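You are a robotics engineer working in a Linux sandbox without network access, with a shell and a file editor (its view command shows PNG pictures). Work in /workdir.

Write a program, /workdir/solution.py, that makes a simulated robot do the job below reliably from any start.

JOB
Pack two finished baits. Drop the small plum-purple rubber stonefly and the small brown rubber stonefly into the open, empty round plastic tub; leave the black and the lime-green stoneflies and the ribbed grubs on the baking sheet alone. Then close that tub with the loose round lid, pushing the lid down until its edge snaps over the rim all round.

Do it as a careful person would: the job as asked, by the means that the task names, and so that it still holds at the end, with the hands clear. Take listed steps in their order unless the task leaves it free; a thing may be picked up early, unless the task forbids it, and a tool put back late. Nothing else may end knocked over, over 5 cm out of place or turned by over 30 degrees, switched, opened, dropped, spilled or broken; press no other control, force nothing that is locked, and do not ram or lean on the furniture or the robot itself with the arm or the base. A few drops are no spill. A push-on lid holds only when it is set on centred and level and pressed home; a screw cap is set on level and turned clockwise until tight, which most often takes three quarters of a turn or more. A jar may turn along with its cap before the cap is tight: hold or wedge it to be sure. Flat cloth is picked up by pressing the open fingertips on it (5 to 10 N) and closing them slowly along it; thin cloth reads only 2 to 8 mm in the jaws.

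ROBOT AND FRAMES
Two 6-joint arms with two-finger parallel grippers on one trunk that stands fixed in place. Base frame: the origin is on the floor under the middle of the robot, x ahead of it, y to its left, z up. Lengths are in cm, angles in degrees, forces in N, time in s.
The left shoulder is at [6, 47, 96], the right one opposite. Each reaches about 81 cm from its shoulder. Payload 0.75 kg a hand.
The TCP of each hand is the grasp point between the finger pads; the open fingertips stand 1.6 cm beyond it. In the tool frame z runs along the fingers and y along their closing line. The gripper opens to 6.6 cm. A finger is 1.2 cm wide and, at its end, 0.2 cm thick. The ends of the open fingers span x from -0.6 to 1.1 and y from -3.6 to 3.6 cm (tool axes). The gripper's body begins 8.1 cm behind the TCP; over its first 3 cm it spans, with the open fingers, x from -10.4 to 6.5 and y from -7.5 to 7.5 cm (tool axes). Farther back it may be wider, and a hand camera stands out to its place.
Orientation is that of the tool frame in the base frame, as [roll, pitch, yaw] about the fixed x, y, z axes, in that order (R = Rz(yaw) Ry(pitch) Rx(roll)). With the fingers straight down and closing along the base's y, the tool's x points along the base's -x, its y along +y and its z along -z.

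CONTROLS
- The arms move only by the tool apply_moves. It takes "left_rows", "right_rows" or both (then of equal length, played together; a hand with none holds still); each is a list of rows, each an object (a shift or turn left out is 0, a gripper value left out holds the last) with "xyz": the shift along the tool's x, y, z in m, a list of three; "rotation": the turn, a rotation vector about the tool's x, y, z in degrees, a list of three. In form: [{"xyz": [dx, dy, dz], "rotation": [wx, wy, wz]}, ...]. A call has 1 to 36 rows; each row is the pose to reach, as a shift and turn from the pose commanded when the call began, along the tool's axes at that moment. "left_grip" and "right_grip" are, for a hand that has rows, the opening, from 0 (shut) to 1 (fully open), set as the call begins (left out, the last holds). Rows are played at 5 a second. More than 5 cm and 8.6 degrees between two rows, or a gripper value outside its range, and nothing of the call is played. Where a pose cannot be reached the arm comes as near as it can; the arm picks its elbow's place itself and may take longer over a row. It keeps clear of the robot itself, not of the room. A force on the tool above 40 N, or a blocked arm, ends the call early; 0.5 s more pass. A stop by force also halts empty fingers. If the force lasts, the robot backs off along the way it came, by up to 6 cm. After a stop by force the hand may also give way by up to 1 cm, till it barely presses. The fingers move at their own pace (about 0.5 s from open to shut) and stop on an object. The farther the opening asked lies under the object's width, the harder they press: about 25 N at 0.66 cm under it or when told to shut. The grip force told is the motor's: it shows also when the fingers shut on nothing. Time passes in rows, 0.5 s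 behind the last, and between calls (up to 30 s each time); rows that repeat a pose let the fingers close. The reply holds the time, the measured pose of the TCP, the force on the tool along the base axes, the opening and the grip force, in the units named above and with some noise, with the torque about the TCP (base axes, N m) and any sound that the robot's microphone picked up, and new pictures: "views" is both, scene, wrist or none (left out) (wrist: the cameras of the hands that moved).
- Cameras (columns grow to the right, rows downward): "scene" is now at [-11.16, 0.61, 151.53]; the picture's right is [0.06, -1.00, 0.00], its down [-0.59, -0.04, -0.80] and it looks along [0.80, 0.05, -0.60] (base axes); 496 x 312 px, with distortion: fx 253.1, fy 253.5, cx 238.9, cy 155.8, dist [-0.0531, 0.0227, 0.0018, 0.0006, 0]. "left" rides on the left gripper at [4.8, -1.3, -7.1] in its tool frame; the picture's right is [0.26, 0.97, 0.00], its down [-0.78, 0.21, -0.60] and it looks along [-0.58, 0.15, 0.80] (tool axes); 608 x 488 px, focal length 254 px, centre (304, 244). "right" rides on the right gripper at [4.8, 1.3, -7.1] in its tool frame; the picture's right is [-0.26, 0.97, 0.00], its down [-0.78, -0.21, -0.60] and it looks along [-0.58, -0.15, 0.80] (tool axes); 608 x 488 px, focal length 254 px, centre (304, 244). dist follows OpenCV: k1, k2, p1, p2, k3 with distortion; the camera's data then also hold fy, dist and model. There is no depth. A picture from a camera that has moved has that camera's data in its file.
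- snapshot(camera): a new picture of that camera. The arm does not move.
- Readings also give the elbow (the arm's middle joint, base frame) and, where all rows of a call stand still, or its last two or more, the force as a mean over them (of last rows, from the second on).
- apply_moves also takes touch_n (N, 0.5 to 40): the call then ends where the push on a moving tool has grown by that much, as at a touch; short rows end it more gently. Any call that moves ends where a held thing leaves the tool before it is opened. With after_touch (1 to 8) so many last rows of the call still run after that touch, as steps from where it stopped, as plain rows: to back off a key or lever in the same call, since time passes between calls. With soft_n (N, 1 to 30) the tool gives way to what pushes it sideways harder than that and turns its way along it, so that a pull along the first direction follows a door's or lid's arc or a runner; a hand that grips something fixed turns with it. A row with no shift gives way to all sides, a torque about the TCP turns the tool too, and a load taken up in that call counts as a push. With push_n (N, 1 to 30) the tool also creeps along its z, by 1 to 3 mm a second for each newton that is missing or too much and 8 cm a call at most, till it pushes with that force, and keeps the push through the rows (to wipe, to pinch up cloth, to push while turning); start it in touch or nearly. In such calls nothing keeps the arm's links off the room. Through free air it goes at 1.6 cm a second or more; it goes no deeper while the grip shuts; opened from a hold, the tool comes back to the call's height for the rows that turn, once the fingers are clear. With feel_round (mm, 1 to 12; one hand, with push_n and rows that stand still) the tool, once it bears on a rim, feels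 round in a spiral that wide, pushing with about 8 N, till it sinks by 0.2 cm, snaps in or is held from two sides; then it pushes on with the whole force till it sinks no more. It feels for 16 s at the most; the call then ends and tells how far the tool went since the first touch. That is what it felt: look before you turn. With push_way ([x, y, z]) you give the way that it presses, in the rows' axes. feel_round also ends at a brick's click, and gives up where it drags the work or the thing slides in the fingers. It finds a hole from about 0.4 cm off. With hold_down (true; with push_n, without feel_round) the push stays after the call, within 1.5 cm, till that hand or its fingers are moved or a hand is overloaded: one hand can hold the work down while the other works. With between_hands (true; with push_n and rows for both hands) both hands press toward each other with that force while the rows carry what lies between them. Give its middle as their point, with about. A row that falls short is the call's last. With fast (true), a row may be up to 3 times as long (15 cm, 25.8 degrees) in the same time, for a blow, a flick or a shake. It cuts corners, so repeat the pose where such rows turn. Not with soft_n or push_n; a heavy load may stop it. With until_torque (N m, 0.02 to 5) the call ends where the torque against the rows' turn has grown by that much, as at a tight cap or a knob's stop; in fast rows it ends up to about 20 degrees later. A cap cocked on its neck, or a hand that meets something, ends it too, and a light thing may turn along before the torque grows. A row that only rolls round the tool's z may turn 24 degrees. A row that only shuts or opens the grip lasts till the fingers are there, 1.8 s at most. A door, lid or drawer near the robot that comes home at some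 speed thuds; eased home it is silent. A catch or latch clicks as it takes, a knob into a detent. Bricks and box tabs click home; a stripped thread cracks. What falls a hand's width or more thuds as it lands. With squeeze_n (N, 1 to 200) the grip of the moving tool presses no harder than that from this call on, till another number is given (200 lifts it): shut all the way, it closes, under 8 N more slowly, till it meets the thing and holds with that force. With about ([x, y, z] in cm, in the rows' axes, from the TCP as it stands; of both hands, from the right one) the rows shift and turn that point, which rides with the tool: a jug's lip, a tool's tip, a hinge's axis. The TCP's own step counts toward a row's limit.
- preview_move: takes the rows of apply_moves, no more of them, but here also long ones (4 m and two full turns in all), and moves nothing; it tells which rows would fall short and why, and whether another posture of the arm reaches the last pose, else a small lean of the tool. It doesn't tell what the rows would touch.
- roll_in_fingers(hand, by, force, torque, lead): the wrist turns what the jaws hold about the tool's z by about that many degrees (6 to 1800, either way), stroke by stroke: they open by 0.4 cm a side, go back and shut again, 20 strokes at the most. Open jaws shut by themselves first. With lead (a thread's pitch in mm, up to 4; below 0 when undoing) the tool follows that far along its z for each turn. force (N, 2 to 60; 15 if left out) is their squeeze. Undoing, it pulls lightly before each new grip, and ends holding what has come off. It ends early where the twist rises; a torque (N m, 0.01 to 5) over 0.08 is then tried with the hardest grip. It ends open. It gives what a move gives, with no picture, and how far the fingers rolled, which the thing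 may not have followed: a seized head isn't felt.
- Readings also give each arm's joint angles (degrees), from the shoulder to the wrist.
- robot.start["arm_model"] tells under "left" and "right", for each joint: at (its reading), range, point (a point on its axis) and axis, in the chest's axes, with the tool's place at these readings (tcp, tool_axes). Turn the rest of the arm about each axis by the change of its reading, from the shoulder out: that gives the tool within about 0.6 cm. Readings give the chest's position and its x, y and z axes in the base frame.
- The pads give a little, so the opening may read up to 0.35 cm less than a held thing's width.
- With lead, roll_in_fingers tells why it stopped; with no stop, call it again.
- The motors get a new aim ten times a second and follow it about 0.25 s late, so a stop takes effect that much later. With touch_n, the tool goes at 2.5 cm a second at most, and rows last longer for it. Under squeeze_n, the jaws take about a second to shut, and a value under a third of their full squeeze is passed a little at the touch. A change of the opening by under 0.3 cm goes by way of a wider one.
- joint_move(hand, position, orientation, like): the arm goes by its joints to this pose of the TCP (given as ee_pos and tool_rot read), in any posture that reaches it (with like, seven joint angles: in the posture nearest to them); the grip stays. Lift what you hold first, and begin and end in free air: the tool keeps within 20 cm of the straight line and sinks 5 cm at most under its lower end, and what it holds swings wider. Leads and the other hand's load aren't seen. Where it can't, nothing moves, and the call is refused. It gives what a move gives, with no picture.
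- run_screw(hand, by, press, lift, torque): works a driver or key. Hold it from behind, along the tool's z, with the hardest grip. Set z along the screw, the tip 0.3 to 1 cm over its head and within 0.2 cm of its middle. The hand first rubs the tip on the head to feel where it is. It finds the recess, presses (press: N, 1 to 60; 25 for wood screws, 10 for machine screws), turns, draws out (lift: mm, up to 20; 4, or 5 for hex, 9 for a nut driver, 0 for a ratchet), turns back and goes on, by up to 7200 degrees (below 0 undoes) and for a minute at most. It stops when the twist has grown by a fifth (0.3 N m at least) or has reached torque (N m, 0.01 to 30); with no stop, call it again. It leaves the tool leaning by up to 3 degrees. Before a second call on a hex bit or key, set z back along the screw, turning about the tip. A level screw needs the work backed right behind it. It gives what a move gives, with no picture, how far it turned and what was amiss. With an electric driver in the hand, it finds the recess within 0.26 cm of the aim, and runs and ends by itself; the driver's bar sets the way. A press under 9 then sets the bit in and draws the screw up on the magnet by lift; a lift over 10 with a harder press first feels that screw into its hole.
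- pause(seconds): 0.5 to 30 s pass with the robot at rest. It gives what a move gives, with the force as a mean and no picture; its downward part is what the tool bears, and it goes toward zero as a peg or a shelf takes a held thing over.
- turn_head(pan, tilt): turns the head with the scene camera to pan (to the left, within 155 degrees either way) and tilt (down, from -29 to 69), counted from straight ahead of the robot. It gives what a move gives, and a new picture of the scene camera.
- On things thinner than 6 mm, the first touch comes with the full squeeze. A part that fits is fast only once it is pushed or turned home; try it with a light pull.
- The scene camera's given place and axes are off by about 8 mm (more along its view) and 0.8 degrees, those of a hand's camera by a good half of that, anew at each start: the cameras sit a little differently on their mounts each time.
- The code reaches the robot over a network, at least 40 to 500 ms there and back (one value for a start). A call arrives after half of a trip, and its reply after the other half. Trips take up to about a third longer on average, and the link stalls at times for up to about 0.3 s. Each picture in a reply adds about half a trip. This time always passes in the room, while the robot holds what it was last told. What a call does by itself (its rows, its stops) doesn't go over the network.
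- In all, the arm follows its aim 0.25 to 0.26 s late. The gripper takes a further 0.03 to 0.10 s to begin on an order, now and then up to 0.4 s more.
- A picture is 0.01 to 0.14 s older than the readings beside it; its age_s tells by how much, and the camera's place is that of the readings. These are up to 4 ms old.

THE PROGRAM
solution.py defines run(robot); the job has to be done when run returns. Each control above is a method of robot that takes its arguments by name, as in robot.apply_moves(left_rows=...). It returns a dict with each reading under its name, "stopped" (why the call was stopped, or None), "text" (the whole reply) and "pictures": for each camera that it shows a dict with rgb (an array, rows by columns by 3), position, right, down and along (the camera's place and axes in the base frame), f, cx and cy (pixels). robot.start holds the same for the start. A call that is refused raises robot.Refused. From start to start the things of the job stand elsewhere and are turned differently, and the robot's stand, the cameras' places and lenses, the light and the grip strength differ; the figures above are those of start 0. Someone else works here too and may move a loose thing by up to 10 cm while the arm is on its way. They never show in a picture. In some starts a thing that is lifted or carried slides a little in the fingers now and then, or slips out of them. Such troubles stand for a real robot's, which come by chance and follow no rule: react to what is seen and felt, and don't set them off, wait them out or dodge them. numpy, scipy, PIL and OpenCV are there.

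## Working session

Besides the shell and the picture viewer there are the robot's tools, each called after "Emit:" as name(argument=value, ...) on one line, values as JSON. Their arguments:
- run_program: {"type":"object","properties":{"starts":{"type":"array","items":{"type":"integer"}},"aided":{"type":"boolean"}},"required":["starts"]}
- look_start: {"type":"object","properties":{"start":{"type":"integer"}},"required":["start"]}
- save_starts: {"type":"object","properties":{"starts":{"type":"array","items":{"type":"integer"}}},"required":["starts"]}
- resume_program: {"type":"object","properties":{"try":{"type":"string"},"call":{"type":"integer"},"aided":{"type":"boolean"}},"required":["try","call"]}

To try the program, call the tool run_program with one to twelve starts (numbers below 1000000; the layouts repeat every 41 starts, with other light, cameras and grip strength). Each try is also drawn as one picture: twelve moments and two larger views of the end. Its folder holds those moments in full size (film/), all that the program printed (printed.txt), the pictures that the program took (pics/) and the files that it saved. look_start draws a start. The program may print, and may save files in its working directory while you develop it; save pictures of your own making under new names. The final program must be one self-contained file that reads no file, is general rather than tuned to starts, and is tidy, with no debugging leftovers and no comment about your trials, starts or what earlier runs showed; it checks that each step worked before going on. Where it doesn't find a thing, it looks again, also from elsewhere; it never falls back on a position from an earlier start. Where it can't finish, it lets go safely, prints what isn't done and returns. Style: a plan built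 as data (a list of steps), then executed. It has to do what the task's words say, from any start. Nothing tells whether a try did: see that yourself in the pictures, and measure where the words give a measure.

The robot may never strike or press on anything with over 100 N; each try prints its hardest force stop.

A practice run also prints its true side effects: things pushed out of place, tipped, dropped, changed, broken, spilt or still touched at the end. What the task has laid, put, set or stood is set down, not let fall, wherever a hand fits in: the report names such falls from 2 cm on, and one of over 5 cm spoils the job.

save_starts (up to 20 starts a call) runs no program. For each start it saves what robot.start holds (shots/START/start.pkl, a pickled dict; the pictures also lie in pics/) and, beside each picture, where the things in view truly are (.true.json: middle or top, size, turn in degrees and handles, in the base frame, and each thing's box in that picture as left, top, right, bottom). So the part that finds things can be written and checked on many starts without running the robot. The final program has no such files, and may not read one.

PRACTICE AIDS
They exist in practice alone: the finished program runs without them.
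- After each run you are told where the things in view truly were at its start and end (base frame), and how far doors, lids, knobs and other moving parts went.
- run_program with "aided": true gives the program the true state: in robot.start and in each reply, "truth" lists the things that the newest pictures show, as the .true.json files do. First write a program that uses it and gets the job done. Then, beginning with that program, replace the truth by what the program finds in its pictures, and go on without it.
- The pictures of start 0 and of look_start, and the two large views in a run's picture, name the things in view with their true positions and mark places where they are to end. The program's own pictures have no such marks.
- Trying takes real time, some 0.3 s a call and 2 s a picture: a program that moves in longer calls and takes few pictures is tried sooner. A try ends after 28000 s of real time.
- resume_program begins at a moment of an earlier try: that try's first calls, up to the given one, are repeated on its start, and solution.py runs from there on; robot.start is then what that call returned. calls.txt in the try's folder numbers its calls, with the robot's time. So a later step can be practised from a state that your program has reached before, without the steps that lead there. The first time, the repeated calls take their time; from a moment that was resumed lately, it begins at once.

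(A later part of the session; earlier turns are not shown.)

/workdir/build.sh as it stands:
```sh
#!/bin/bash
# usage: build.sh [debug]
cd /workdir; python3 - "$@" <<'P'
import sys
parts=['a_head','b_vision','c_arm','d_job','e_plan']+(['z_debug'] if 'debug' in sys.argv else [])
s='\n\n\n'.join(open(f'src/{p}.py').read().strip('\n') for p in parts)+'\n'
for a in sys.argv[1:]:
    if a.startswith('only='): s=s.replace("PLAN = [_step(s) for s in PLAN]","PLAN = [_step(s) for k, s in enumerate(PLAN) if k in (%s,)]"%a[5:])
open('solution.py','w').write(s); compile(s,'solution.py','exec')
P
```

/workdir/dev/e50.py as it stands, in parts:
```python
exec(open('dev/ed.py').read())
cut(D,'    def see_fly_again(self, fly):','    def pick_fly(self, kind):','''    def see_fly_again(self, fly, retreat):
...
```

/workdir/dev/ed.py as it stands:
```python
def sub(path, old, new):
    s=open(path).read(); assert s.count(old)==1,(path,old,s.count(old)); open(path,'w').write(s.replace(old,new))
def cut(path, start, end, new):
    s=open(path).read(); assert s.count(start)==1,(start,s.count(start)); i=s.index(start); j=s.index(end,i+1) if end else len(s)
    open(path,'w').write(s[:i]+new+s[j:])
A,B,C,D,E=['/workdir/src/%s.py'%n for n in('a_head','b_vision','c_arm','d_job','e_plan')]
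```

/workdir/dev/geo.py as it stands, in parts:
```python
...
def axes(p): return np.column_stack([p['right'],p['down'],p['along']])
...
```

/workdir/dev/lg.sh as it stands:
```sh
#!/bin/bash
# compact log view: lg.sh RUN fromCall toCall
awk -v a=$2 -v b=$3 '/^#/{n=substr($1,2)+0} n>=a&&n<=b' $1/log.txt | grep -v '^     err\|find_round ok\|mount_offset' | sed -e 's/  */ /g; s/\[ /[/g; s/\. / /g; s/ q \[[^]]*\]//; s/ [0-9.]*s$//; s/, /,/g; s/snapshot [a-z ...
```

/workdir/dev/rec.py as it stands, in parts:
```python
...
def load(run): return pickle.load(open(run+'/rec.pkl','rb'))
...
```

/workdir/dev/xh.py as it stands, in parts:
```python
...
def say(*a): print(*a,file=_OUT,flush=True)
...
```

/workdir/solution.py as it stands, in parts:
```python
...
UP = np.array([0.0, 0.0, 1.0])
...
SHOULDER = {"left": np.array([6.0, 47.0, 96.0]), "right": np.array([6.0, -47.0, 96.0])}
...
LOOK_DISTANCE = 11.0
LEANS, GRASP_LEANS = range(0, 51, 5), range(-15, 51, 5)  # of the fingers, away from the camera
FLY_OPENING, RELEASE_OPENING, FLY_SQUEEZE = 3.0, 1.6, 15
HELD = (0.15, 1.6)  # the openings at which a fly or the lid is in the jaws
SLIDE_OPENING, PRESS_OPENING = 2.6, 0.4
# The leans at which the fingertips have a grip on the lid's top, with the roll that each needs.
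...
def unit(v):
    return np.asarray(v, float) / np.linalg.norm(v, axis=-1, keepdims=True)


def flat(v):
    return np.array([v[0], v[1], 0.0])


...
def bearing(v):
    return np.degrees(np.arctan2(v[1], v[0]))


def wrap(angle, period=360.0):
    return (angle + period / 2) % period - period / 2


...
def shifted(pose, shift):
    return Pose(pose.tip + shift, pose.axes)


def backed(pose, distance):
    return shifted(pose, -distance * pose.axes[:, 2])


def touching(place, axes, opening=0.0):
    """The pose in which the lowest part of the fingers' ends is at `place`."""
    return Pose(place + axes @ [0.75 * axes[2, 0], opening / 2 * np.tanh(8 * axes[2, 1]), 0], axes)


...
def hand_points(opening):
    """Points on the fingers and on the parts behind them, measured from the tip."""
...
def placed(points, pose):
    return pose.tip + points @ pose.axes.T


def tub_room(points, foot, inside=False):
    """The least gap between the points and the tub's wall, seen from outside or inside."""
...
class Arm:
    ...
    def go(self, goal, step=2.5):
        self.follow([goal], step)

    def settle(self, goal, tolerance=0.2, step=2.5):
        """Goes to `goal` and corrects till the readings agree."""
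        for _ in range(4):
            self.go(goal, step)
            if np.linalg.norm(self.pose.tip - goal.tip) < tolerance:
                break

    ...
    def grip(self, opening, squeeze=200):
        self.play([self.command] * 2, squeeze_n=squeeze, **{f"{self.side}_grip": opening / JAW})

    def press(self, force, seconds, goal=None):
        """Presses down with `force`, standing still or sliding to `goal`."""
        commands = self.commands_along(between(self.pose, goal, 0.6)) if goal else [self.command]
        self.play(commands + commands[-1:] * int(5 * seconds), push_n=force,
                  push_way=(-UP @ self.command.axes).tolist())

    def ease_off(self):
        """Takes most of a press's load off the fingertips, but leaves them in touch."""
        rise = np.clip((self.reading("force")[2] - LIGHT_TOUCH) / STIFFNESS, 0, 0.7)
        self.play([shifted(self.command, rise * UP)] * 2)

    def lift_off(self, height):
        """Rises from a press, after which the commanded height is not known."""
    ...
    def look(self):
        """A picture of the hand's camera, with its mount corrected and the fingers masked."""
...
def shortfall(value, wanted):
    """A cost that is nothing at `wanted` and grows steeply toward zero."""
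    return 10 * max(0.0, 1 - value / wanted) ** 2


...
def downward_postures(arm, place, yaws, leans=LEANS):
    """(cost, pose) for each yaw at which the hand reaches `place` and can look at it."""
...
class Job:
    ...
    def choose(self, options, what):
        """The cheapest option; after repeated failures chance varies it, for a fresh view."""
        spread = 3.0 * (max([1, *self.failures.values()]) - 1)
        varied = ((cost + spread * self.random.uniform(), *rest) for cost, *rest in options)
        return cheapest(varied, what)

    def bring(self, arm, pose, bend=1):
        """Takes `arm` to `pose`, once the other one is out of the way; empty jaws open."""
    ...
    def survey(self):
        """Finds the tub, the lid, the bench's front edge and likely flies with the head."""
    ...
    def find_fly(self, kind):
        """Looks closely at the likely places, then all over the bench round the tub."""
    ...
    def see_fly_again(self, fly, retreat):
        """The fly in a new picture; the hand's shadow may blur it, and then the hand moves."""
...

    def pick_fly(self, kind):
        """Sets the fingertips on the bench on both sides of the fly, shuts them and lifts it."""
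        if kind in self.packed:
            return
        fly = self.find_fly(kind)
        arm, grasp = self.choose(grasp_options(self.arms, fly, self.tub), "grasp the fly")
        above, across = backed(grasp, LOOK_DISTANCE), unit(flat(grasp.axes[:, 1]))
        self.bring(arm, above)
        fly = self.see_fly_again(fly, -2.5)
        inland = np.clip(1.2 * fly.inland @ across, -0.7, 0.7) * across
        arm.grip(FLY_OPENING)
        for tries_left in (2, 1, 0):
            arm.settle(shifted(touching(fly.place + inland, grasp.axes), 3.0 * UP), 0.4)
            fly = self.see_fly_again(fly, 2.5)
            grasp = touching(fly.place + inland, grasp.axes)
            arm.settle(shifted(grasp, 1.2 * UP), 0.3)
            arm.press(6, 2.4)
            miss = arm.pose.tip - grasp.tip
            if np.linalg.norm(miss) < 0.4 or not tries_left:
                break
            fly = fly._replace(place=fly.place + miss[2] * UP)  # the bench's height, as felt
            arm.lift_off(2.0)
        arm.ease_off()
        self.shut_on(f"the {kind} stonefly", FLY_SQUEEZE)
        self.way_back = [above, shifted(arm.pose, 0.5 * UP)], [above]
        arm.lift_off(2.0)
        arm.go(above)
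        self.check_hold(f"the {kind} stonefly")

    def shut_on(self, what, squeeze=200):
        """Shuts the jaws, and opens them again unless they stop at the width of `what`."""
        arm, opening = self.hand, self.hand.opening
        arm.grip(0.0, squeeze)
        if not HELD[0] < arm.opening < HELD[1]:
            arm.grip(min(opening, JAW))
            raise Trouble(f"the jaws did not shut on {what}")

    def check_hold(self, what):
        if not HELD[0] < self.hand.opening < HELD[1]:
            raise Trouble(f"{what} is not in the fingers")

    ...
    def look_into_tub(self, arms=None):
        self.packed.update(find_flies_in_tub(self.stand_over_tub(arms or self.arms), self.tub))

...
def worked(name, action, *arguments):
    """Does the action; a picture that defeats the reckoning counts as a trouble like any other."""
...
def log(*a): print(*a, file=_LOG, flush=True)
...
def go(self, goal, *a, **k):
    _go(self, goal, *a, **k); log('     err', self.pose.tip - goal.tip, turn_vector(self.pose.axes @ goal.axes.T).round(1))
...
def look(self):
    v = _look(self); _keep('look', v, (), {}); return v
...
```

Emit:
run_program(starts=[132,296,378,419,263,264,265,266], aided=true)

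```text
start 132: the program ran to its end; ended at 243 s after 136 calls; force stops 0; side effects: none; picture: runs/079_start132/film.png
truly, at the start (base frame, cm): plum stonefly middle [52.5, 13.5, 94.3], turned -157.0 degrees; bait tub middle [41.6, 12.4, 97.0], turned 7.0 degrees; brown stonefly middle [32.0, 19.1, 94.3], turned 58.0 degrees; tool drawer middle [48.6, -37.4, 83.5], slid to 0.0 (shut 0.0, open 30.0); tub lid middle [47.0, -10.0, 94.6], turned -90.0 degrees; jug cap middle [66.9, 12.0, 101.2], turned -90.0 degrees; hook drawer middle [48.6, 5.4, 83.5], slid to 0.0 (shut 0.0, open 30.0); tub lid middle [67.9, 9.7, 99.9], turned -90.0 degrees
truly, at the end (base frame, cm): bait tub middle [40.4, 12.6, 97.0], turned 7.0 degrees; tub lid middle [40.4, 12.6, 99.7], turned -70.0 degrees; tool drawer middle [48.6, -37.4, 83.5], slid to 0.0 (shut 0.0, open 30.0)
truly, parts that move: tool drawer slides from 0 (shut) to 300 (open) mm: 0 at the start, 0 to 0 on the way, 0 at the end; hook drawer slides from 0 (shut) to 300 (open) mm: 0 at the start, 0 to 0 on the way, 0 at the end
done

start 296: the program ran to its end; ended at 254 s after 133 calls; force stops 0; side effects: none; picture: runs/079_start296/film.png
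truly, at the start (base frame, cm): plum stonefly middle [52.5, 13.5, 94.3], turned -157.0 degrees; bait tub middle [41.6, 12.4, 97.0], turned 7.0 degrees; brown stonefly middle [32.0, 19.1, 94.3], turned 58.0 degrees; tool drawer middle [48.6, -37.4, 83.5], slid to 0.0 (shut 0.0, open 30.0); jug cap middle [66.9, 12.0, 101.2], turned -90.0 degrees; hook drawer middle [48.6, 5.4, 83.5], slid to 0.0 (shut 0.0, open 30.0)
truly, at the end (base frame, cm): bait tub middle [40.5, 12.5, 97.0], turned 9.0 degrees; tub lid middle [40.5, 12.5, 99.6], turned -80.0 degrees; tool drawer middle [48.6, -37.4, 83.5], slid to 0.0 (shut 0.0, open 30.0)
truly, parts that move: tool drawer slides from 0 (shut) to 300 (open) mm: 0 at the start, 0 to 0 on the way, 0 at the end; hook drawer slides from 0 (shut) to 300 (open) mm: 0 at the start, 0 to 0 on the way, 0 at the end
done

start 378: the program ran to its end; ended at 238 s after 132 calls; force stops 0; side effects: none; picture: runs/079_start378/film.png
truly, at the start (base frame, cm): plum stonefly middle [52.5, 13.5, 94.3], turned -157.0 degrees; bait tub middle [41.6, 12.4, 97.0], turned 7.0 degrees; brown stonefly middle [32.0, 19.1, 94.3], turned 58.0 degrees; tool drawer middle [48.6, -37.4, 83.5], slid to 0.0 (shut 0.0, open 30.0); tub lid middle [47.0, -10.0, 94.6], turned -90.0 degrees; jug cap middle [66.9, 12.0, 101.2], turned -90.0 degrees; hook drawer middle [48.6, 5.4, 83.5], slid to 0.0 (shut 0.0, open 30.0); tub lid middle [67.9, 9.7, 99.9], turned -90.0 degrees; plastisol puck middle [67.9, 9.7, 96.7], turned -90.0 degrees; bait tub middle [67.9, 9.7, 97.4], turned -90.0 degrees
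truly, at the end (base frame, cm): bait tub middle [40.8, 12.5, 97.0], turned 8.0 degrees; tub lid middle [40.8, 12.5, 99.6], turned -82.0 degrees; tool drawer middle [48.6, -37.4, 83.5], slid to 0.0 (shut 0.0, open 30.0)
truly, parts that move: tool drawer slides from 0 (shut) to 300 (open) mm: 0 at the start, 0 to 0 on the way, 0 at the end; hook drawer slides from 0 (shut) to 300 (open) mm: 0 at the start, 0 to 0 on the way, 0 at the end
done

start 419: the program ran to its end; ended at 274 s after 144 calls; force stops 0; side effects: none; picture: runs/079_start419/film.png
truly, at the start (base frame, cm): plum stonefly middle [52.5, 13.5, 94.3], turned -157.0 degrees; bait tub middle [41.6, 12.4, 97.0], turned 7.0 degrees; brown stonefly middle [32.0, 19.1, 94.3], turned 58.0 degrees; tool drawer middle [48.6, -37.4, 83.5], slid to 0.0 (shut 0.0, open 30.0); jug cap middle [66.9, 12.0, 101.2], turned -90.0 degrees; hook drawer middle [48.6, 5.4, 83.5], slid to 0.0 (shut 0.0, open 30.0); tub lid middle [47.0, -10.0, 94.6], turned -90.0 degrees
truly, at the end (base frame, cm): bait tub middle [39.0, 3.5, 97.0], turned 10.0 degrees; tool drawer middle [48.6, -37.4, 83.5], slid to 0.0 (shut 0.0, open 30.0)
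truly, parts that move: tool drawer slides from 0 (shut) to 300 (open) mm: 0 at the start, 0 to 0 on the way, 0 at the end; hook drawer slides from 0 (shut) to 300 (open) mm: 0 at the start, 0 to 0 on the way, 0 at the end
done

start 263: the program ran to its end; ended at 269 s after 131 calls; force stops 0; side effects: none; picture: runs/079_start263/film.png
truly, at the start (base frame, cm): plum stonefly middle [47.4, 19.6, 94.3], turned 132.0 degrees; bait tub middle [42.8, 7.9, 97.0], turned -92.0 degrees; brown stonefly middle [26.5, 19.9, 94.3], turned -98.0 degrees; tool drawer middle [43.6, -37.4, 83.5], slid to 0.0 (shut 0.0, open 30.0); jug cap middle [61.9, 12.0, 101.2], turned -90.0 degrees; tub lid middle [62.9, 9.7, 99.9], turned -90.0 degrees; tub lid middle [42.0, -10.0, 94.6], turned -90.0 degrees; hook drawer middle [43.6, 5.4, 83.5], slid to 0.0 (shut 0.0, open 30.0); plastisol puck middle [62.9, 9.7, 96.7], turned -90.0 degrees; bait tub middle [62.9, 9.7, 97.4], turned -90.0 degrees
truly, at the end (base frame, cm): bait tub middle [41.2, 8.3, 97.0], turned -93.0 degrees; tool drawer middle [43.6, -37.4, 83.5], slid to 0.0 (shut 0.0, open 30.0); tub lid middle [41.2, 8.3, 99.6], turned -73.0 degrees
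truly, parts that move: tool drawer slides from 0 (shut) to 300 (open) mm: 0 at the start, 0 to 0 on the way, 0 at the end; hook drawer slides from 0 (shut) to 300 (open) mm: 0 at the start, 0 to 0 on the way, 0 at the end
done

start 264: the program ran to its end; ended at 649 s after 237 calls; force stops 0; side effects: none; picture: runs/079_start264/film.png
truly, at the start (base frame, cm): plum stonefly middle [40.5, 6.9, 94.3], turned 12.0 degrees; bait tub middle [38.0, -2.4, 97.0], turned 41.0 degrees; brown stonefly middle [52.7, 14.8, 94.3], turned 41.0 degrees; tool drawer middle [48.6, -47.4, 83.5], slid to 0.0 (shut 0.0, open 30.0); tub lid middle [47.0, -20.0, 94.6], turned -90.0 degrees
truly, at the end (base frame, cm): plum stonefly middle [36.8, -3.3, 94.7], turned -51.0 degrees; bait tub middle [36.5, -2.0, 97.0], turned 43.0 degrees; brown stonefly middle [61.2, -18.4, 94.7], turned 134.0 degrees; tool drawer middle [48.6, -47.4, 83.5], slid to 0.0 (shut 0.0, open 30.0); tub lid middle [47.0, -20.0, 94.6], turned -90.0 degrees
truly, parts that move: tool drawer slides from 0 (shut) to 300 (open) mm: 0 at the start, 0 to 0 on the way, 0 at the end; hook drawer slides from 0 (shut) to 300 (open) mm: 0 at the start, 0 to 0 on the way, 0 at the end
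drop the brown stonefly: the left arm was stopped: stopped in row 5 (left hand): the held thing left the tool; the commanded pose is now the measured one
pick up the brown stonefly: the jaws did not shut on the brown stonefly
pick up the brown stonefly: the right arm can't reach there
pick up the brown stonefly: the jaws did not shut on the brown stonefly
pick up the brown stonefly: the brown stonefly is not to be seen
pick up the brown stonefly: the brown stonefly is not to be seen
pick up the brown stonefly: the brown stonefly is not to be seen
not done: pick up the brown stonefly, drop the brown stonefly, slide the lid near the edge, slide the lid over the edge, pinch the lid, hook the lid on the tub, let the lid down, look at the lid, level the lid, keep the tub in its place, press the lid home

start 265: the program ran to its end; ended at 279 s after 146 calls; force stops 0; side effects: none; picture: runs/079_start265/film.png
truly, at the start (base frame, cm): plum stonefly middle [34.1, 22.5, 94.3], turned -41.0 degrees; bait tub middle [41.4, 11.6, 97.0], turned 83.0 degrees; brown stonefly middle [44.3, 31.7, 94.3], turned -67.0 degrees; tool drawer middle [43.6, -32.4, 83.5], slid to 0.0 (shut 0.0, open 30.0); jug cap middle [61.9, 17.0, 101.2], turned -90.0 degrees; tub lid middle [62.9, 14.7, 99.9], turned -90.0 degrees; hook drawer middle [43.6, 10.4, 83.5], slid to 0.0 (shut 0.0, open 30.0); plastisol puck middle [62.9, 14.7, 96.7], turned -90.0 degrees; bait tub middle [62.9, 14.7, 97.4], turned -90.0 degrees; chartreuse bottle cap middle [56.0, -82.0, 108.0], turned -90.0 degrees
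truly, at the end (base frame, cm): bait tub middle [39.9, 11.3, 97.0], turned 79.0 degrees; tool drawer middle [43.6, -32.4, 83.5], slid to 0.0 (shut 0.0, open 30.0); tub lid middle [39.9, 11.3, 99.6], turned -75.0 degrees; chartreuse bottle cap middle [56.0, -82.0, 108.0], turned -90.0 degrees
truly, parts that move: tool drawer slides from 0 (shut) to 300 (open) mm: 0 at the start, 0 to 0 on the way, 0 at the end; hook drawer slides from 0 (shut) to 300 (open) mm: 0 at the start, 0 to 0 on the way, 0 at the end
done

start 266: the program ran to its end; ended at 265 s after 149 calls; force stops 0; side effects: none; picture: runs/079_start266/film.png
truly, at the start (base frame, cm): plum stonefly middle [41.6, 20.9, 94.3], turned 64.0 degrees; bait tub middle [30.8, 10.0, 97.0], turned 91.0 degrees; brown stonefly middle [41.6, 28.6, 94.3], turned 90.0 degrees; tool drawer middle [43.6, -32.4, 83.5], slid to 0.0 (shut 0.0, open 30.0); jug cap middle [61.9, 17.0, 101.2], turned -90.0 degrees; tub lid middle [42.0, -5.0, 94.6], turned -90.0 degrees; hook drawer middle [43.6, 10.4, 83.5], slid to 0.0 (shut 0.0, open 30.0); tub lid middle [62.9, 14.7, 99.9], turned -90.0 degrees; plastisol puck middle [62.9, 14.7, 96.7], turned -90.0 degrees; bait tub middle [62.9, 14.7, 97.4], turned -90.0 degrees; chartreuse bottle cap middle [56.0, -82.0, 108.0], turned -90.0 degrees
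truly, at the end (base frame, cm): bait tub middle [30.4, 10.8, 97.0], turned 89.0 degrees; tool drawer middle [43.6, -32.4, 83.5], slid to 0.0 (shut 0.0, open 30.0); tub lid middle [30.4, 10.8, 99.6], turned -78.0 degrees; chartreuse bottle cap middle [56.0, -82.0, 108.0], turned -90.0 degrees
truly, parts that move: tool drawer slides from 0 (shut) to 300 (open) mm: 0 at the start, 0 to 0 on the way, 0 at the end; hook drawer slides from 0 (shut) to 300 (open) mm: 0 at the start, 0 to 0 on the way, 0 at the end
pick up the plum stonefly: the plum stonefly is no longer where it was
done
```

```bash
cd /workdir; python3 dev/t_grasp.py 079 | tail -8; W=160 dev/lg.sh runs/079_start264 36 135 | grep -v " fit \|find_front\|in_tub\|== .*plum\|== look\|== find" | sed -e 's/ pl\[.* br/ br/; s/ lid\[.*//' | head -130
```

```text
skew 50 90 | lean -40..-3 {} | lean -3..17 {} | lean 17..32 {} | lean 32..60 {'miss': 1}
079_start132 22 lean -16 skew 13 ok 0.66 side 0
079_start264 19 lean 36 skew 42 ok 0.68 side -0
079_start264 72 lean 37 skew 62 miss 0.0 side -1
079_start264 124 lean 36 skew 38 miss 0.0 side 0
079_start296 20 lean -16 skew 13 ok 0.68 side 0
079_start378 20 lean -15 skew 12 ok 0.67 side -0
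079_start419 22 lean -15 skew 23 ok 0.68 side -0
#36 S br[52.7,14.8,94.3] y41
 ff [brown [52.7 14.7] y40 s0.85]
#37 l r13 tip [47.55 12.78 103.7 ] op 6.58
#38 S br[52.7,14.8,94.3] y41
 ff [brown [52.3 14.8] y40 s0.74]
#39 l r2 left 0.45 tip [47.55 12.78 103.7 ] op 2.99
#40 l r7 tip [52.48 14.85 97.02] op 2.99
#41 S br[52.7,14.8,94.3] y41
 ff [brown [52.1 14.9] y50 s0.72]
#42 l r4 tip [52.46 15.08 95.07] op 2.99
#43 l r4 tip [52.45 14.93 95.47] op 2.99
#44 l r13 push_n: 6 tip [52.5 14.83 94.11] op 3.03 [8.8,-10.5,11.6]
#45 l r2 tip [52.49 14.83 94.12] op 3.03
#46 l r2 left 0.0 tip [52.45 14.97 94.12] op 0.64
#47 l r3 tip [52.31 14.99 94.95] op 0.64
#48 l r2 tip [52.42 14.88 96.04] op 0.64
#49 l jm tip [52.4 14.9 95.78] op 0.64
#50 l r7 tip [47.61 12.77 103.61] op 0.64
== drop the brown stonefly
#51 l r16 tip [45.49 10.67 104.77] op 0.04 heard: thud STOP 5 (left hand): the held thing left the tool
!! TROUBLE the left arm was stopped: STOP 5 (left hand): the held thing left the tool
#52 l r20 tip [29.86 47.13 116.18] op 0.04
#53 turn_head None br[55.2,-5.3,94.3] y-38
 ff [brown [57 -5.3] y140 s0.47]
#54 r r21 tip [38.13 -4.29 107.29] op 6.6
#55 S br[55.2,-5.3,94.3] y-38
== pick up the brown stonefly
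#56 r r10 tip [52.15 -9.46 102.9 ] op 6.6
#57 S br[55.2,-5.3,94.3] y-38
 ff [brown [54.9 -5.7] y130 s0.92]
#58 r r10 tip [53.77 -11.97 102.89] op 6.6
#59 S br[55.2,-5.3,94.3] y-38
 ff [brown [55.6 -4.2] y130 s0.94]
#60 r r2 right 0.45 tip [53.81 -11.92 102.94] op 2.97
#61 r r8 tip [55.84 -3.99 97.08] op 2.97
#62 S br[55.2,-5.3,94.3] y-38
 ff [brown [54.6 -4.9] y140 s0.85]
#63 r r4 tip [54.68 -4.51 95.49] op 2.97
#64 r r13 push_n: 6 tip [54.7 -4.52 95.25] op 2.97 [18.5,8.7,11.3]
#65 r r3 tip [54.5 -4.5 96.93] op 2.97
#66 r jm tip [54.5 -4.5 96.43] op 2.97
#67 r r4 tip [54.59 -4.52 98.24] op 2.97
#68 S br[55.2,-5.3,94.3] y-38
 ff [brown [54.7 -6.2] y130 s0.88]
#69 r r4 tip [54.78 -5.87 96.64] op 2.97
#70 r r13 push_n: 6 tip [54.85 -5.85 95.49] op 2.97 [19.0,11.4,10.8]
#71 r r2 tip [54.84 -5.86 95.49] op 3.0
#72 r r2 right 0.0 tip [54.97 -6.02 95.56] op 0.0
#73 r r2 right 0.45 tip [54.85 -5.99 95.43] op 3.0
!! TROUBLE the jaws did not shut on the brown stonefly
#74 r r7 tip [54.1 -9.38 98.39] op 3.0
#75 r jm tip [54.07 -9.42 97.94] op 3.0
#76 r r7 tip [48.92 -12.44 109.23] op 3.0
#77 r r19 tip [30 -47.08 116.03] op 3.0
#78 turn_head None br[55.6,-5.7,94.3] y-38
 ff []
#79 r r21 tip [38.11 -4.25 107.39] op 3.0
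#80 r r2 right 1.0 tip [38.03 -4.17 107.38] op 6.6
#81 S br[55.6,-5.7,94.3] y-38
== pick up the brown stonefly
#82 r r21 tip [29.84 -47.05 116.25] op 6.6
#83 l r20 tip [38.13 9.15 105.4 ] op 0.04
#84 l r2 left 1.0 tip [38.13 9.14 105.41] op 6.6
#85 S br[55.6,-5.7,94.3] y-38
 ff []
#86 l r20 tip [29.85 47.11 116.22] op 6.6
#87 r r18 tip [39.5 -14.24 104.95] op 6.6
#88 S br[55.6,-5.7,94.3] y-38
 ff []
#89 r r9 tip [47.19 -4.79 102.87] op 6.6
#90 S br[55.6,-5.7,94.3] y-38
 ff [brown [53.6 -6.6] y130 s0.87]
#91 r r11 tip [53.53 -12.94 103.07] op 6.6
#92 S br[55.6,-5.7,94.3] y-38
 ff [brown [55.7 -4.5] y130 s0.85]
#93 r r2 right 0.45 tip [53.59 -12.92 103.11] op 3.01
!! TROUBLE the right arm cant reach there
#94 r r21 tip [29.97 -47 116.04] op 3.01
#95 turn_head None br[55.6,-5.7,94.3] y-38
 ff []
#96 r r21 tip [37.55 -4.78 107.03] op 3.01
#97 r r2 right 1.0 tip [37.62 -4.71 107.07] op 6.61
#98 S br[55.6,-5.7,94.3] y-38
== pick up the brown stonefly
#99 r r21 tip [29.97 -47.04 115.97] op 6.61
#100 l r19 tip [37.11 12.32 104.96] op 6.6
#101 S br[55.6,-5.7,94.3] y-38
 ff []
#102 l r18 tip [29.95 47.19 116.01] op 6.6
#103 r r17 tip [39.44 -16.17 104.61] op 6.61
#104 S br[55.6,-5.7,94.3] y-38
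 ff []
#105 r r17 tip [29.87 -46.99 116.1 ] op 6.61
#106 l r23 tip [47.11 3.72 103.39] op 6.6
#107 S br[55.6,-5.7,94.3] y-38
 ff [brown [55.7 -5.7] y150 s0.88]
#108 l r23 tip [29.88 47.12 116.14] op 6.6
#109 r r23 tip [49.45 -5.8 102.95] op 6.61
#110 S br[55.6,-5.7,94.3] y-38
 ff [brown [53.3 -5.9] y130 s0.86]
#111 r r2 right 0.45 tip [49.46 -5.76 102.95] op 3.0
#112 r r6 tip [53.67 -5.96 97.25] op 3.0
#113 S br[55.6,-5.7,94.3] y-38
 ff [brown [53.7 -6 ] y130 s0.82]
#114 r r4 tip [54.11 -5.95 95.44] op 3.0
#115 r r13 push_n: 6 tip [54.18 -5.99 93.79] op 2.93 [2.7,5.9,12.6]
#116 r r3 tip [54.1 -6.11 94.57] op 3.01
#117 r r2 tip [54.11 -6.09 95.74] op 3.01
#118 r jm tip [54.04 -6.15 95.23] op 3.01
#119 r r4 tip [54.13 -6 96.91] op 3.01
#120 S br[55.6,-5.7,94.3] y-38
 ff [brown [54.3 -6.1] y130 s0.87]
#121 r r4 tip [54.7 -6.13 94.93] op 3.01
#122 r r13 push_n: 6 tip [54.76 -6.13 93.75] op 2.92 [5.7,11.2,15.5]
#123 r r2 tip [54.75 -6.13 93.76] op 2.92
#124 r r2 right 0.0 tip [54.66 -5.79 93.66] op 0.0
#125 r r2 right 0.44 tip [54.86 -6.33 93.77] op 2.82
!! TROUBLE the jaws did not shut on the brown stonefly
#126 r r8 tip [50.78 -6.22 97.15] op 2.89
#127 r jm tip [50.63 -6.31 96.3 ] op 2.89
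#128 r r7 tip [46.66 -11.57 109.32] op 2.89
#129 r r19 tip [29.87 -46.81 116.04] op 2.89
#130 turn_head None br[61.2,-18.4,94.7] y134
 ff []
#131 r r21 tip [36.71 -3.86 107.32] op 2.89
#132 r r2 right 1.0 tip [36.74 -3.68 107.46] op 6.61
#133 S br[61.2,-18.4,94.7] y134
== pick up the brown stonefly
#134 r r21 tip [30.02 -47.02 115.86] op 6.61
#135 l r20 tip [38.73 9.44 105.54] op 6.6
```

View /workdir/runs/079_start264/film.png

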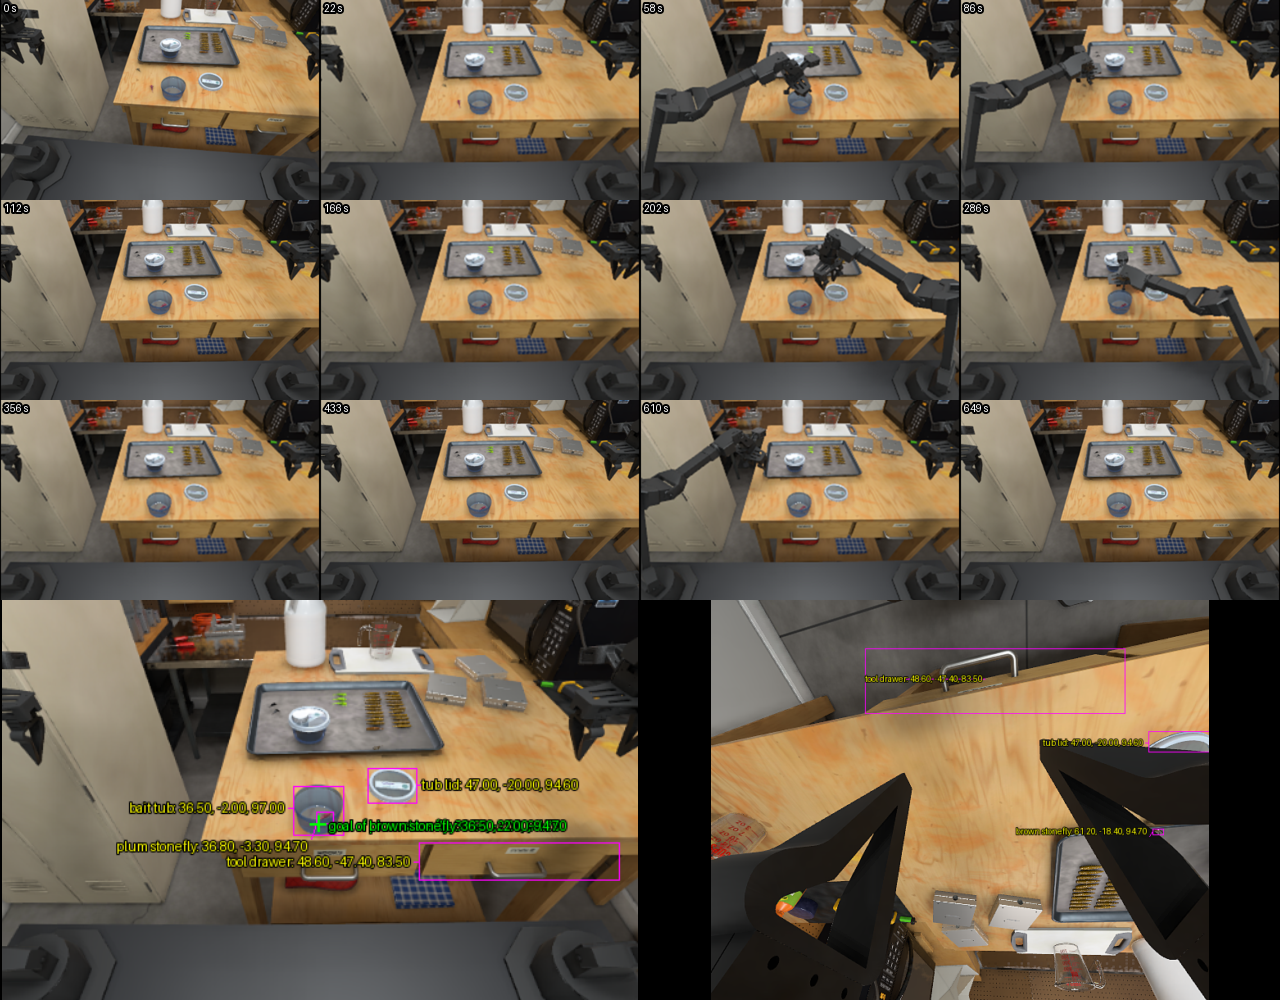

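```bash
cd /workdir; cat > dev/t_slip.py <<'EOF'
import sys,glob,re,os,numpy as np
for pre in sys.argv[1:]:
  for run in sorted(glob.glob('runs/'+pre+'*')):
    if not os.path.exists(run+'/log.txt'): continue
    sq=re.search(r'FLY_SQUEEZE = .*, (\d+)',open(run+'/solution.py').read()); sq=sq and sq[1]
    kind=None; ev=None; tip=None
    for l in open(run+'/log.txt'):
        m=re.match(r'== (pick up|drop) the (..)',l)
        if m: kind=m[2]
        elif l.startswith('== slide'): kind=None
        m=re.match(r'#(\d+).* tip \[([^\]]*)\]',l)
        if m: tip=np.array(m[2].split(),float); n=m[1]
        if kind and l.startswith('!!') and ('left the tool' in l or 'not in the fingers' in l or 'did not shut' in l): ev=(kind,tip,n,'miss' if 'did not' in l else 'slip')
        if ev and ('turn_head' in l or 'snapshot' in l):
            m=re.search(ev[0]+r'\[([^\]]*)\]',l)
            if m:
                p=np.array(eval(m[1])); print(run[5:],ev[2],ev[3],'sq',sq,'from',ev[1].round(0),'to',p,'d %.1f'%np.hypot(*(p-ev[1])[:2])); ev=None
    if ev: print(run[5:],ev,'never seen')
EOF
python3 dev/t_slip.py 0; python3 dev/rec.py runs/079_start264 3 0.9 62 113 120
```

```text
022_start2 35 slip sq 15 from [ 41.  29. 105.] to [43.9 29.9 94.3] d 2.8
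022_start7 47 slip sq 15 from [ 51.  12. 103.] to [60.8 13.6 94.3] d 9.9
022_start7 ('br', array([ 56.48,  15.8 , 103.51]), '80', 'slip') never seen
028_start0 38 slip sq 15 from [ 50.  15. 104.] to [48.4  8.8 94.3] d 6.6
028_start0 61 slip sq 15 from [ 51.  16. 103.] to [48.4  8.8 94.3] d 7.6
028_start0 84 slip sq 15 from [ 51.  16. 104.] to [48.4  8.8 94.3] d 7.7
028_start0 ('pl', array([ 50.99,  16.07, 103.49]), '108', 'slip') never seen
055_start25 62 slip sq 15 from [ 35.  10. 108.] to [37.9 13.6 94.7] d 4.8
056_start16 70 slip sq 15 from [ 54.  41. 105.] to [54.8 41.2 94.3] d 0.8
056_start16 102 slip sq 15 from [ 54.  41. 105.] to [54.8 41.2 94.3] d 0.7
056_start16 129 slip sq 15 from [ 54.  41. 105.] to [54.8 41.2 94.3] d 0.7
056_start16 155 slip sq 15 from [ 54.  41. 105.] to [54.8 41.2 94.3] d 0.7
056_start16 ('br', array([ 54.12,  41.09, 104.88]), '183', 'slip') never seen
058_start92 24 slip sq 15 from [ 40.  -2. 106.] to [41.  -0.8 94.3] d 1.7
070_start132 23 slip sq 15 from [52. 14. 95.] to [51.9 12.7 94.3] d 1.2
074_start225 45 miss sq 15 from [42. 30. 94.] to [38.2 23.7 94.3] d 6.7
075_start255 24 slip sq 15 from [ 51.  15. 101.] to [52.   9.7 94.3] d 5.1
075_start255 44 miss sq 15 from [52. 11. 94.] to [52.7  9.2 94.3] d 1.9
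075_start255 64 miss sq 15 from [52. 10. 94.] to [47.   1.5 94.3] d 9.5
075_start328 33 slip sq 15 from [48.  2. 96.] to [48.5  3.3 94.7] d 1.1
077_start255 21 miss sq 15 from [52. 14. 94.] to [52.5 13.  94.3] d 1.3
077_start255 42 slip sq 15 from [52. 14. 94.] to [51.8 12.2 94.3] d 1.4
078_start255 49 slip sq 15 from [33. 20. 95.] to [32.  19.  94.3] d 1.2
079_start264 51 slip sq 15 from [ 45.  11. 105.] to [55.2 -5.3 94.3] d 18.7
079_start264 73 miss sq 15 from [55. -6. 95.] to [55.6 -5.7 94.3] d 0.8
079_start264 125 miss sq 15 from [55. -6. 94.] to [ 61.2 -18.4  94.7] d 13.6
```

View /workdir/dev/a.png

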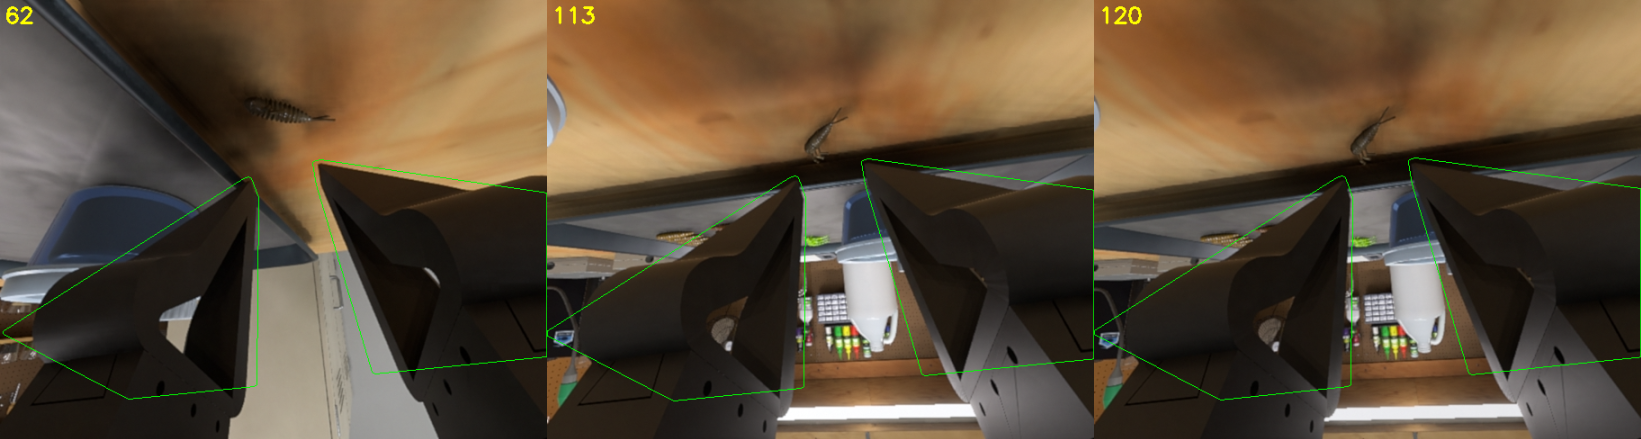

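```bash
cd /workdir; cp -r src src_v19; cat > dev/e51.py <<'EOF'
exec(open('dev/ed.py').read())
cut(D,'    def pick_fly(self, kind):','    def shut_on(','''    def straddle_fly(self, fly, axes):
        """Sets the fingertips on the bench on both sides of the fly, and turns it into line."""
        arm, across = self.hand, unit(flat(axes[:, 1]))
        inland = np.clip(1.2 * fly.inland @ across, -0.7, 0.7) * across
        arm.grip(FLY_OPENING)
        for tries_left in (3, 2, 1, 0):
            arm.settle(shifted(touching(fly.place + inland, axes), 3.0 * UP), 0.4)
            fly = self.see_fly_again(fly, 2.5)
            grasp = touching(fly.place + inland, axes)
            arm.settle(shifted(grasp, 1.2 * UP), 0.3)
            arm.press(6, 2.4)
            miss, skew = arm.pose.tip - grasp.tip, wrap(fly.yaw - bearing(across) - 90, 180)
            close = np.linalg.norm(miss) < -0.4 * axes[2, 2]
            arm.ease_off()
            if close and abs(skew) < IN_LINE or not tries_left:
                return
            if close:
                arm.grip(TURNING_OPENING)
                arm.grip(FLY_OPENING)
                fly = fly._replace(yaw=fly.yaw - skew / 2)
            fly = fly._replace(place=fly.place + miss[2] * UP)  # the bench's height, as felt
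            arm.lift_off(2.0)

    def pick_fly(self, kind):
        if kind in self.packed:
            return
        fly = self.find_fly(kind)
        arm, grasp = self.choose(grasp_options(self.arms, fly, self.tub), "grasp the fly")
        above = backed(grasp, LOOK_DISTANCE)
        self.bring(arm, above)
        self.straddle_fly(self.see_fly_again(fly, -2.5), grasp.axes)
        self.shut_on(f"the {kind} stonefly", FLY_SQUEEZE)
        self.way_back = [above, shifted(arm.pose, 0.5 * UP)], [above]
        arm.lift_off(2.0)
        arm.go(above)
        self.check_hold(f"the {kind} stonefly")

''')
sub(A,'''FLY_OPENING, RELEASE_OPENING, FLY_SQUEEZE = 3.0, 1.6, 15
''','''FLY_OPENING, RELEASE_OPENING, FLY_SQUEEZE = 3.0, 1.6, 15
IN_LINE, TURNING_OPENING = 25, 0.95  # a fly that lies more askew is turned before it is squeezed
''')
EOF
python3 dev/e51.py && ./build.sh && python3 dev/lint.py; cat dev/xh.py
cat > dev/x24.py <<'EOF'
def exp(robot):
    global grasp_options, IN_LINE
    job=Job(robot); job.survey(); job.look_into_tub()
    def T(kind):
        job.hand.look()
        for t in job.link.reply['truth']:
            if t['name']==kind+' stonefly': return np.array(t['centre']),t.get('turn',t.get('yaw'))
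        return np.zeros(3),0
    want=[0]
    def forced(arms,fly,tub):
        place,(fingers,body)=fly.place,hand_points(FLY_OPENING)
        for arm in arms[:1]:
            for skew,half in product((-50,50),(0,180)):
                yaw=fly.yaw+skew+half; aside=wrap(yaw-bearing(place-SHOULDER[arm.side]))
                for cost,pose in downward_postures(arm,place,[yaw] if abs(aside)<115 else []):
                    room=min(tub_room(placed(np.vstack([fingers,body]),pose),tub),placed(body,pose)[:,2].min()-place[2]-1.0)
                    lean=np.degrees(np.arccos(-pose.axes[2,2]))
                    yield cost+(aside/50)**2+shortfall(room,2.0)+abs(lean-want[0])/3,arm,pose
    grasp_options=forced
    for k in range(12):
        kind=('plum','brown')[k%2]; want[0]=(35,35,20)[k//4]; IN_LINE=(25,90)[k//2%2]
        try:
            say('==','pick up the',kind); job.pick_fly(kind); r='ok op%.2f'%job.hand.opening
            p,y=T(kind); pose=job.hand.pose; r+=' lean %.0f inhand %s skew %.0f'%(np.degrees(np.arccos(-pose.axes[2,2])),((p-pose.tip)@pose.axes).round(1),wrap(y-bearing(pose.axes[:,1])-90,180))
        except Trouble as t: r=str(t)[-40:]
        say(kind,'turning' if IN_LINE<50 else 'plain',r)
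        worked('let go',job.let_go)
EOF
./build.sh debug; cat dev/xh.py dev/x24.py >> solution.py; python3 - <<'EOF'
import pickle
for r in pickle.load(open('/workdir/runs/079_start264/rec.pkl','rb'))[:1]: print(r['truth'][:2])
EOF
```

```text
1521 lines
_OUT=open('out.txt','w')
def say(*a): print(*a,file=_OUT,flush=True)
def TT(job,name='tub lid',z=99.9):
    for t in job.link.reply.get('truth') or []:
        if t['name']==name and not(t['centre'][2]==z and not t.get('tilt')): return np.array(t['centre']),t.get('tilt',0)
    return np.zeros(3),-1
def LT(job): return TT(job)
def BT(job): return TT(job,'bait tub',97.4)
def run(robot):
  try: exp(robot)
  except Exception: say(traceback.format_exc()[-400:])
  finally: pickle.dump(_REC, open('rec.pkl', 'wb'))
[{'name': 'plum stonefly', 'centre': [40.5, 6.9, 94.3], 'size': [3.6, 0.8, 0.7], 'yaw': 12.0, 'tilt': 0, 'foot_top_z': [94.0, 94.7]}, {'name': 'bait tub', 'centre': [38.0, -2.4, 97.0], 'size': [10.3, 10.1, 5.9], 'yaw': 41.0, 'tilt': 0, 'foot_top_z': [94.0, 99.9]}]
```

Emit:
run_program(starts=[257,260,265], aided=true)

```text
start 257: the program ran to its end; ended at 730 s after 448 calls; force stops 0; side effects: none; picture: runs/080_start257/film.png
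truly, at the start (base frame, cm): plum stonefly middle [48.7, 27.2, 94.3], turned 152.0 degrees; bait tub middle [37.2, 11.0, 97.0], turned 17.0 degrees; brown stonefly middle [28.8, 22.4, 94.3], turned -106.0 degrees; tool drawer middle [43.6, -32.4, 83.5], slid to 0.0 (shut 0.0, open 30.0); jug cap middle [61.9, 17.0, 101.2], turned -90.0 degrees; tub lid middle [42.0, -5.0, 94.6], turned -90.0 degrees; tub lid middle [62.9, 14.7, 99.9], turned -90.0 degrees; hook drawer middle [43.6, 10.4, 83.5], slid to 0.0 (shut 0.0, open 30.0); plastisol puck middle [62.9, 14.7, 96.7], turned -90.0 degrees; bait tub middle [62.9, 14.7, 97.4], turned -90.0 degrees; chartreuse bottle cap middle [56.0, -82.0, 108.0], turned -90.0 degrees
truly, at the end (base frame, cm): bait tub middle [37.2, 11.0, 97.0], turned 17.0 degrees; brown stonefly middle [30.3, 18.6, 94.3], turned -89.0 degrees; hook drawer middle [43.6, 10.4, 83.5], slid to 0.0 (shut 0.0, open 30.0); tub lid middle [42.0, -5.0, 94.6], turned -90.0 degrees; jug cap middle [62.7, 17.1, 101.2], turned -91.0 degrees; tub lid middle [63.7, 14.8, 99.9], turned -91.0 degrees; plastisol puck middle [63.7, 14.8, 96.7], turned -91.0 degrees; bait tub middle [63.7, 14.8, 97.4], turned -91.0 degrees; tool drawer middle [43.6, -32.4, 83.5], slid to 0.0 (shut 0.0, open 30.0); chartreuse bottle cap middle [56.0, -82.0, 108.0], turned -90.0 degrees
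truly, parts that move: tool drawer slides from 0 (shut) to 300 (open) mm: 0 at the start, 0 to 0 on the way, 0 at the end; hook drawer slides from 0 (shut) to 300 (open) mm: 0 at the start, 0 to 0 on the way, 0 at the end

start 260: the program ran to its end; ended at 643 s after 348 calls; force stops 1, the hardest at 40 N; side effects: none; picture: runs/080_start260/film.png
truly, at the start (base frame, cm): plum stonefly middle [39.5, 31.3, 94.3], turned 179.0 degrees; bait tub middle [34.3, 11.1, 97.0], turned -23.0 degrees; brown stonefly middle [31.2, 26.1, 94.3], turned -125.0 degrees; tool drawer middle [43.6, -32.4, 83.5], slid to 0.0 (shut 0.0, open 30.0); jug cap middle [61.9, 17.0, 101.2], turned -90.0 degrees; tub lid middle [62.9, 14.7, 99.9], turned -90.0 degrees; hook drawer middle [43.6, 10.4, 83.5], slid to 0.0 (shut 0.0, open 30.0); plastisol puck middle [62.9, 14.7, 96.7], turned -90.0 degrees; bait tub middle [62.9, 14.7, 97.4], turned -90.0 degrees; tub lid middle [42.0, -5.0, 94.6], turned -90.0 degrees; chartreuse bottle cap middle [56.0, -82.0, 108.0], turned -90.0 degrees
truly, at the end (base frame, cm): plum stonefly middle [38.7, 29.9, 94.3], turned 160.0 degrees; bait tub middle [34.3, 11.1, 97.0], turned -23.0 degrees; brown stonefly middle [33.0, 24.1, 94.3], turned 149.0 degrees; hook drawer middle [43.6, 10.4, 83.5], slid to 0.0 (shut 0.0, open 30.0); jug cap middle [61.9, 17.0, 101.2], turned -90.0 degrees; tub lid middle [42.0, -5.0, 94.6], turned -90.0 degrees; tub lid middle [62.9, 14.7, 99.9], turned -90.0 degrees; plastisol puck middle [62.9, 14.7, 96.7], turned -90.0 degrees; bait tub middle [62.9, 14.7, 97.4], turned -90.0 degrees; tool drawer middle [43.6, -32.4, 83.5], slid to 0.0 (shut 0.0, open 30.0)
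truly, parts that move: tool drawer slides from 0 (shut) to 300 (open) mm: 0 at the start, 0 to 0 on the way, 0 at the end; hook drawer slides from 0 (shut) to 300 (open) mm: 0 at the start, 0 to 0 on the way, 0 at the end

start 265: the program ran to its end; ended at 697 s after 439 calls; force stops 0; side effects: none; picture: runs/080_start265/film.png
truly, at the start (base frame, cm): plum stonefly middle [34.1, 22.5, 94.3], turned -41.0 degrees; bait tub middle [41.4, 11.6, 97.0], turned 83.0 degrees; brown stonefly middle [44.3, 31.7, 94.3], turned -67.0 degrees; tool drawer middle [43.6, -32.4, 83.5], slid to 0.0 (shut 0.0, open 30.0); jug cap middle [61.9, 17.0, 101.2], turned -90.0 degrees; tub lid middle [62.9, 14.7, 99.9], turned -90.0 degrees; hook drawer middle [43.6, 10.4, 83.5], slid to 0.0 (shut 0.0, open 30.0); plastisol puck middle [62.9, 14.7, 96.7], turned -90.0 degrees; bait tub middle [62.9, 14.7, 97.4], turned -90.0 degrees; chartreuse bottle cap middle [56.0, -82.0, 108.0], turned -90.0 degrees
truly, at the end (base frame, cm): plum stonefly middle [33.9, 28.2, 94.3], turned -21.0 degrees; bait tub middle [41.4, 11.6, 97.0], turned 83.0 degrees; brown stonefly middle [43.5, 22.3, 94.3], turned 110.0 degrees; jug cap middle [61.9, 17.0, 101.2], turned -90.0 degrees; tub lid middle [62.9, 14.7, 99.9], turned -90.0 degrees; plastisol puck middle [62.9, 14.7, 96.7], turned -90.0 degrees; bait tub middle [62.9, 14.7, 97.4], turned -90.0 degrees; hook drawer middle [43.6, 10.4, 83.5], slid to 0.0 (shut 0.0, open 30.0); tub lid middle [42.0, -5.0, 94.6], turned -90.0 degrees; black stonefly middle [75.5, 24.9, 94.7], turned -35.0 degrees; baking sheet middle [72.0, 5.6, 95.2], turned -88.0 degrees; black stonefly middle [79.4, 26.1, 94.7],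 turned -40.0 degrees; tool drawer middle [43.6, -32.4, 83.5], slid to 0.0 (shut 0.0, open 30.0); olive grub middle [68.0, -4.6, 94.9], turned -88.0 degrees; olive grub middle [70.0, -4.6, 94.9], turned -88.0 degrees; olive grub middle [72.0, -5.0, 94.9], turned -88.0 degrees
truly, parts that move: tool drawer slides from 0 (shut) to 300 (open) mm: 0 at the start, 0 to 0 on the way, 0 at the end; hook drawer slides from 0 (shut) to 300 (open) mm: 0 at the start, 0 to 0 on the way, 0 at the end
```

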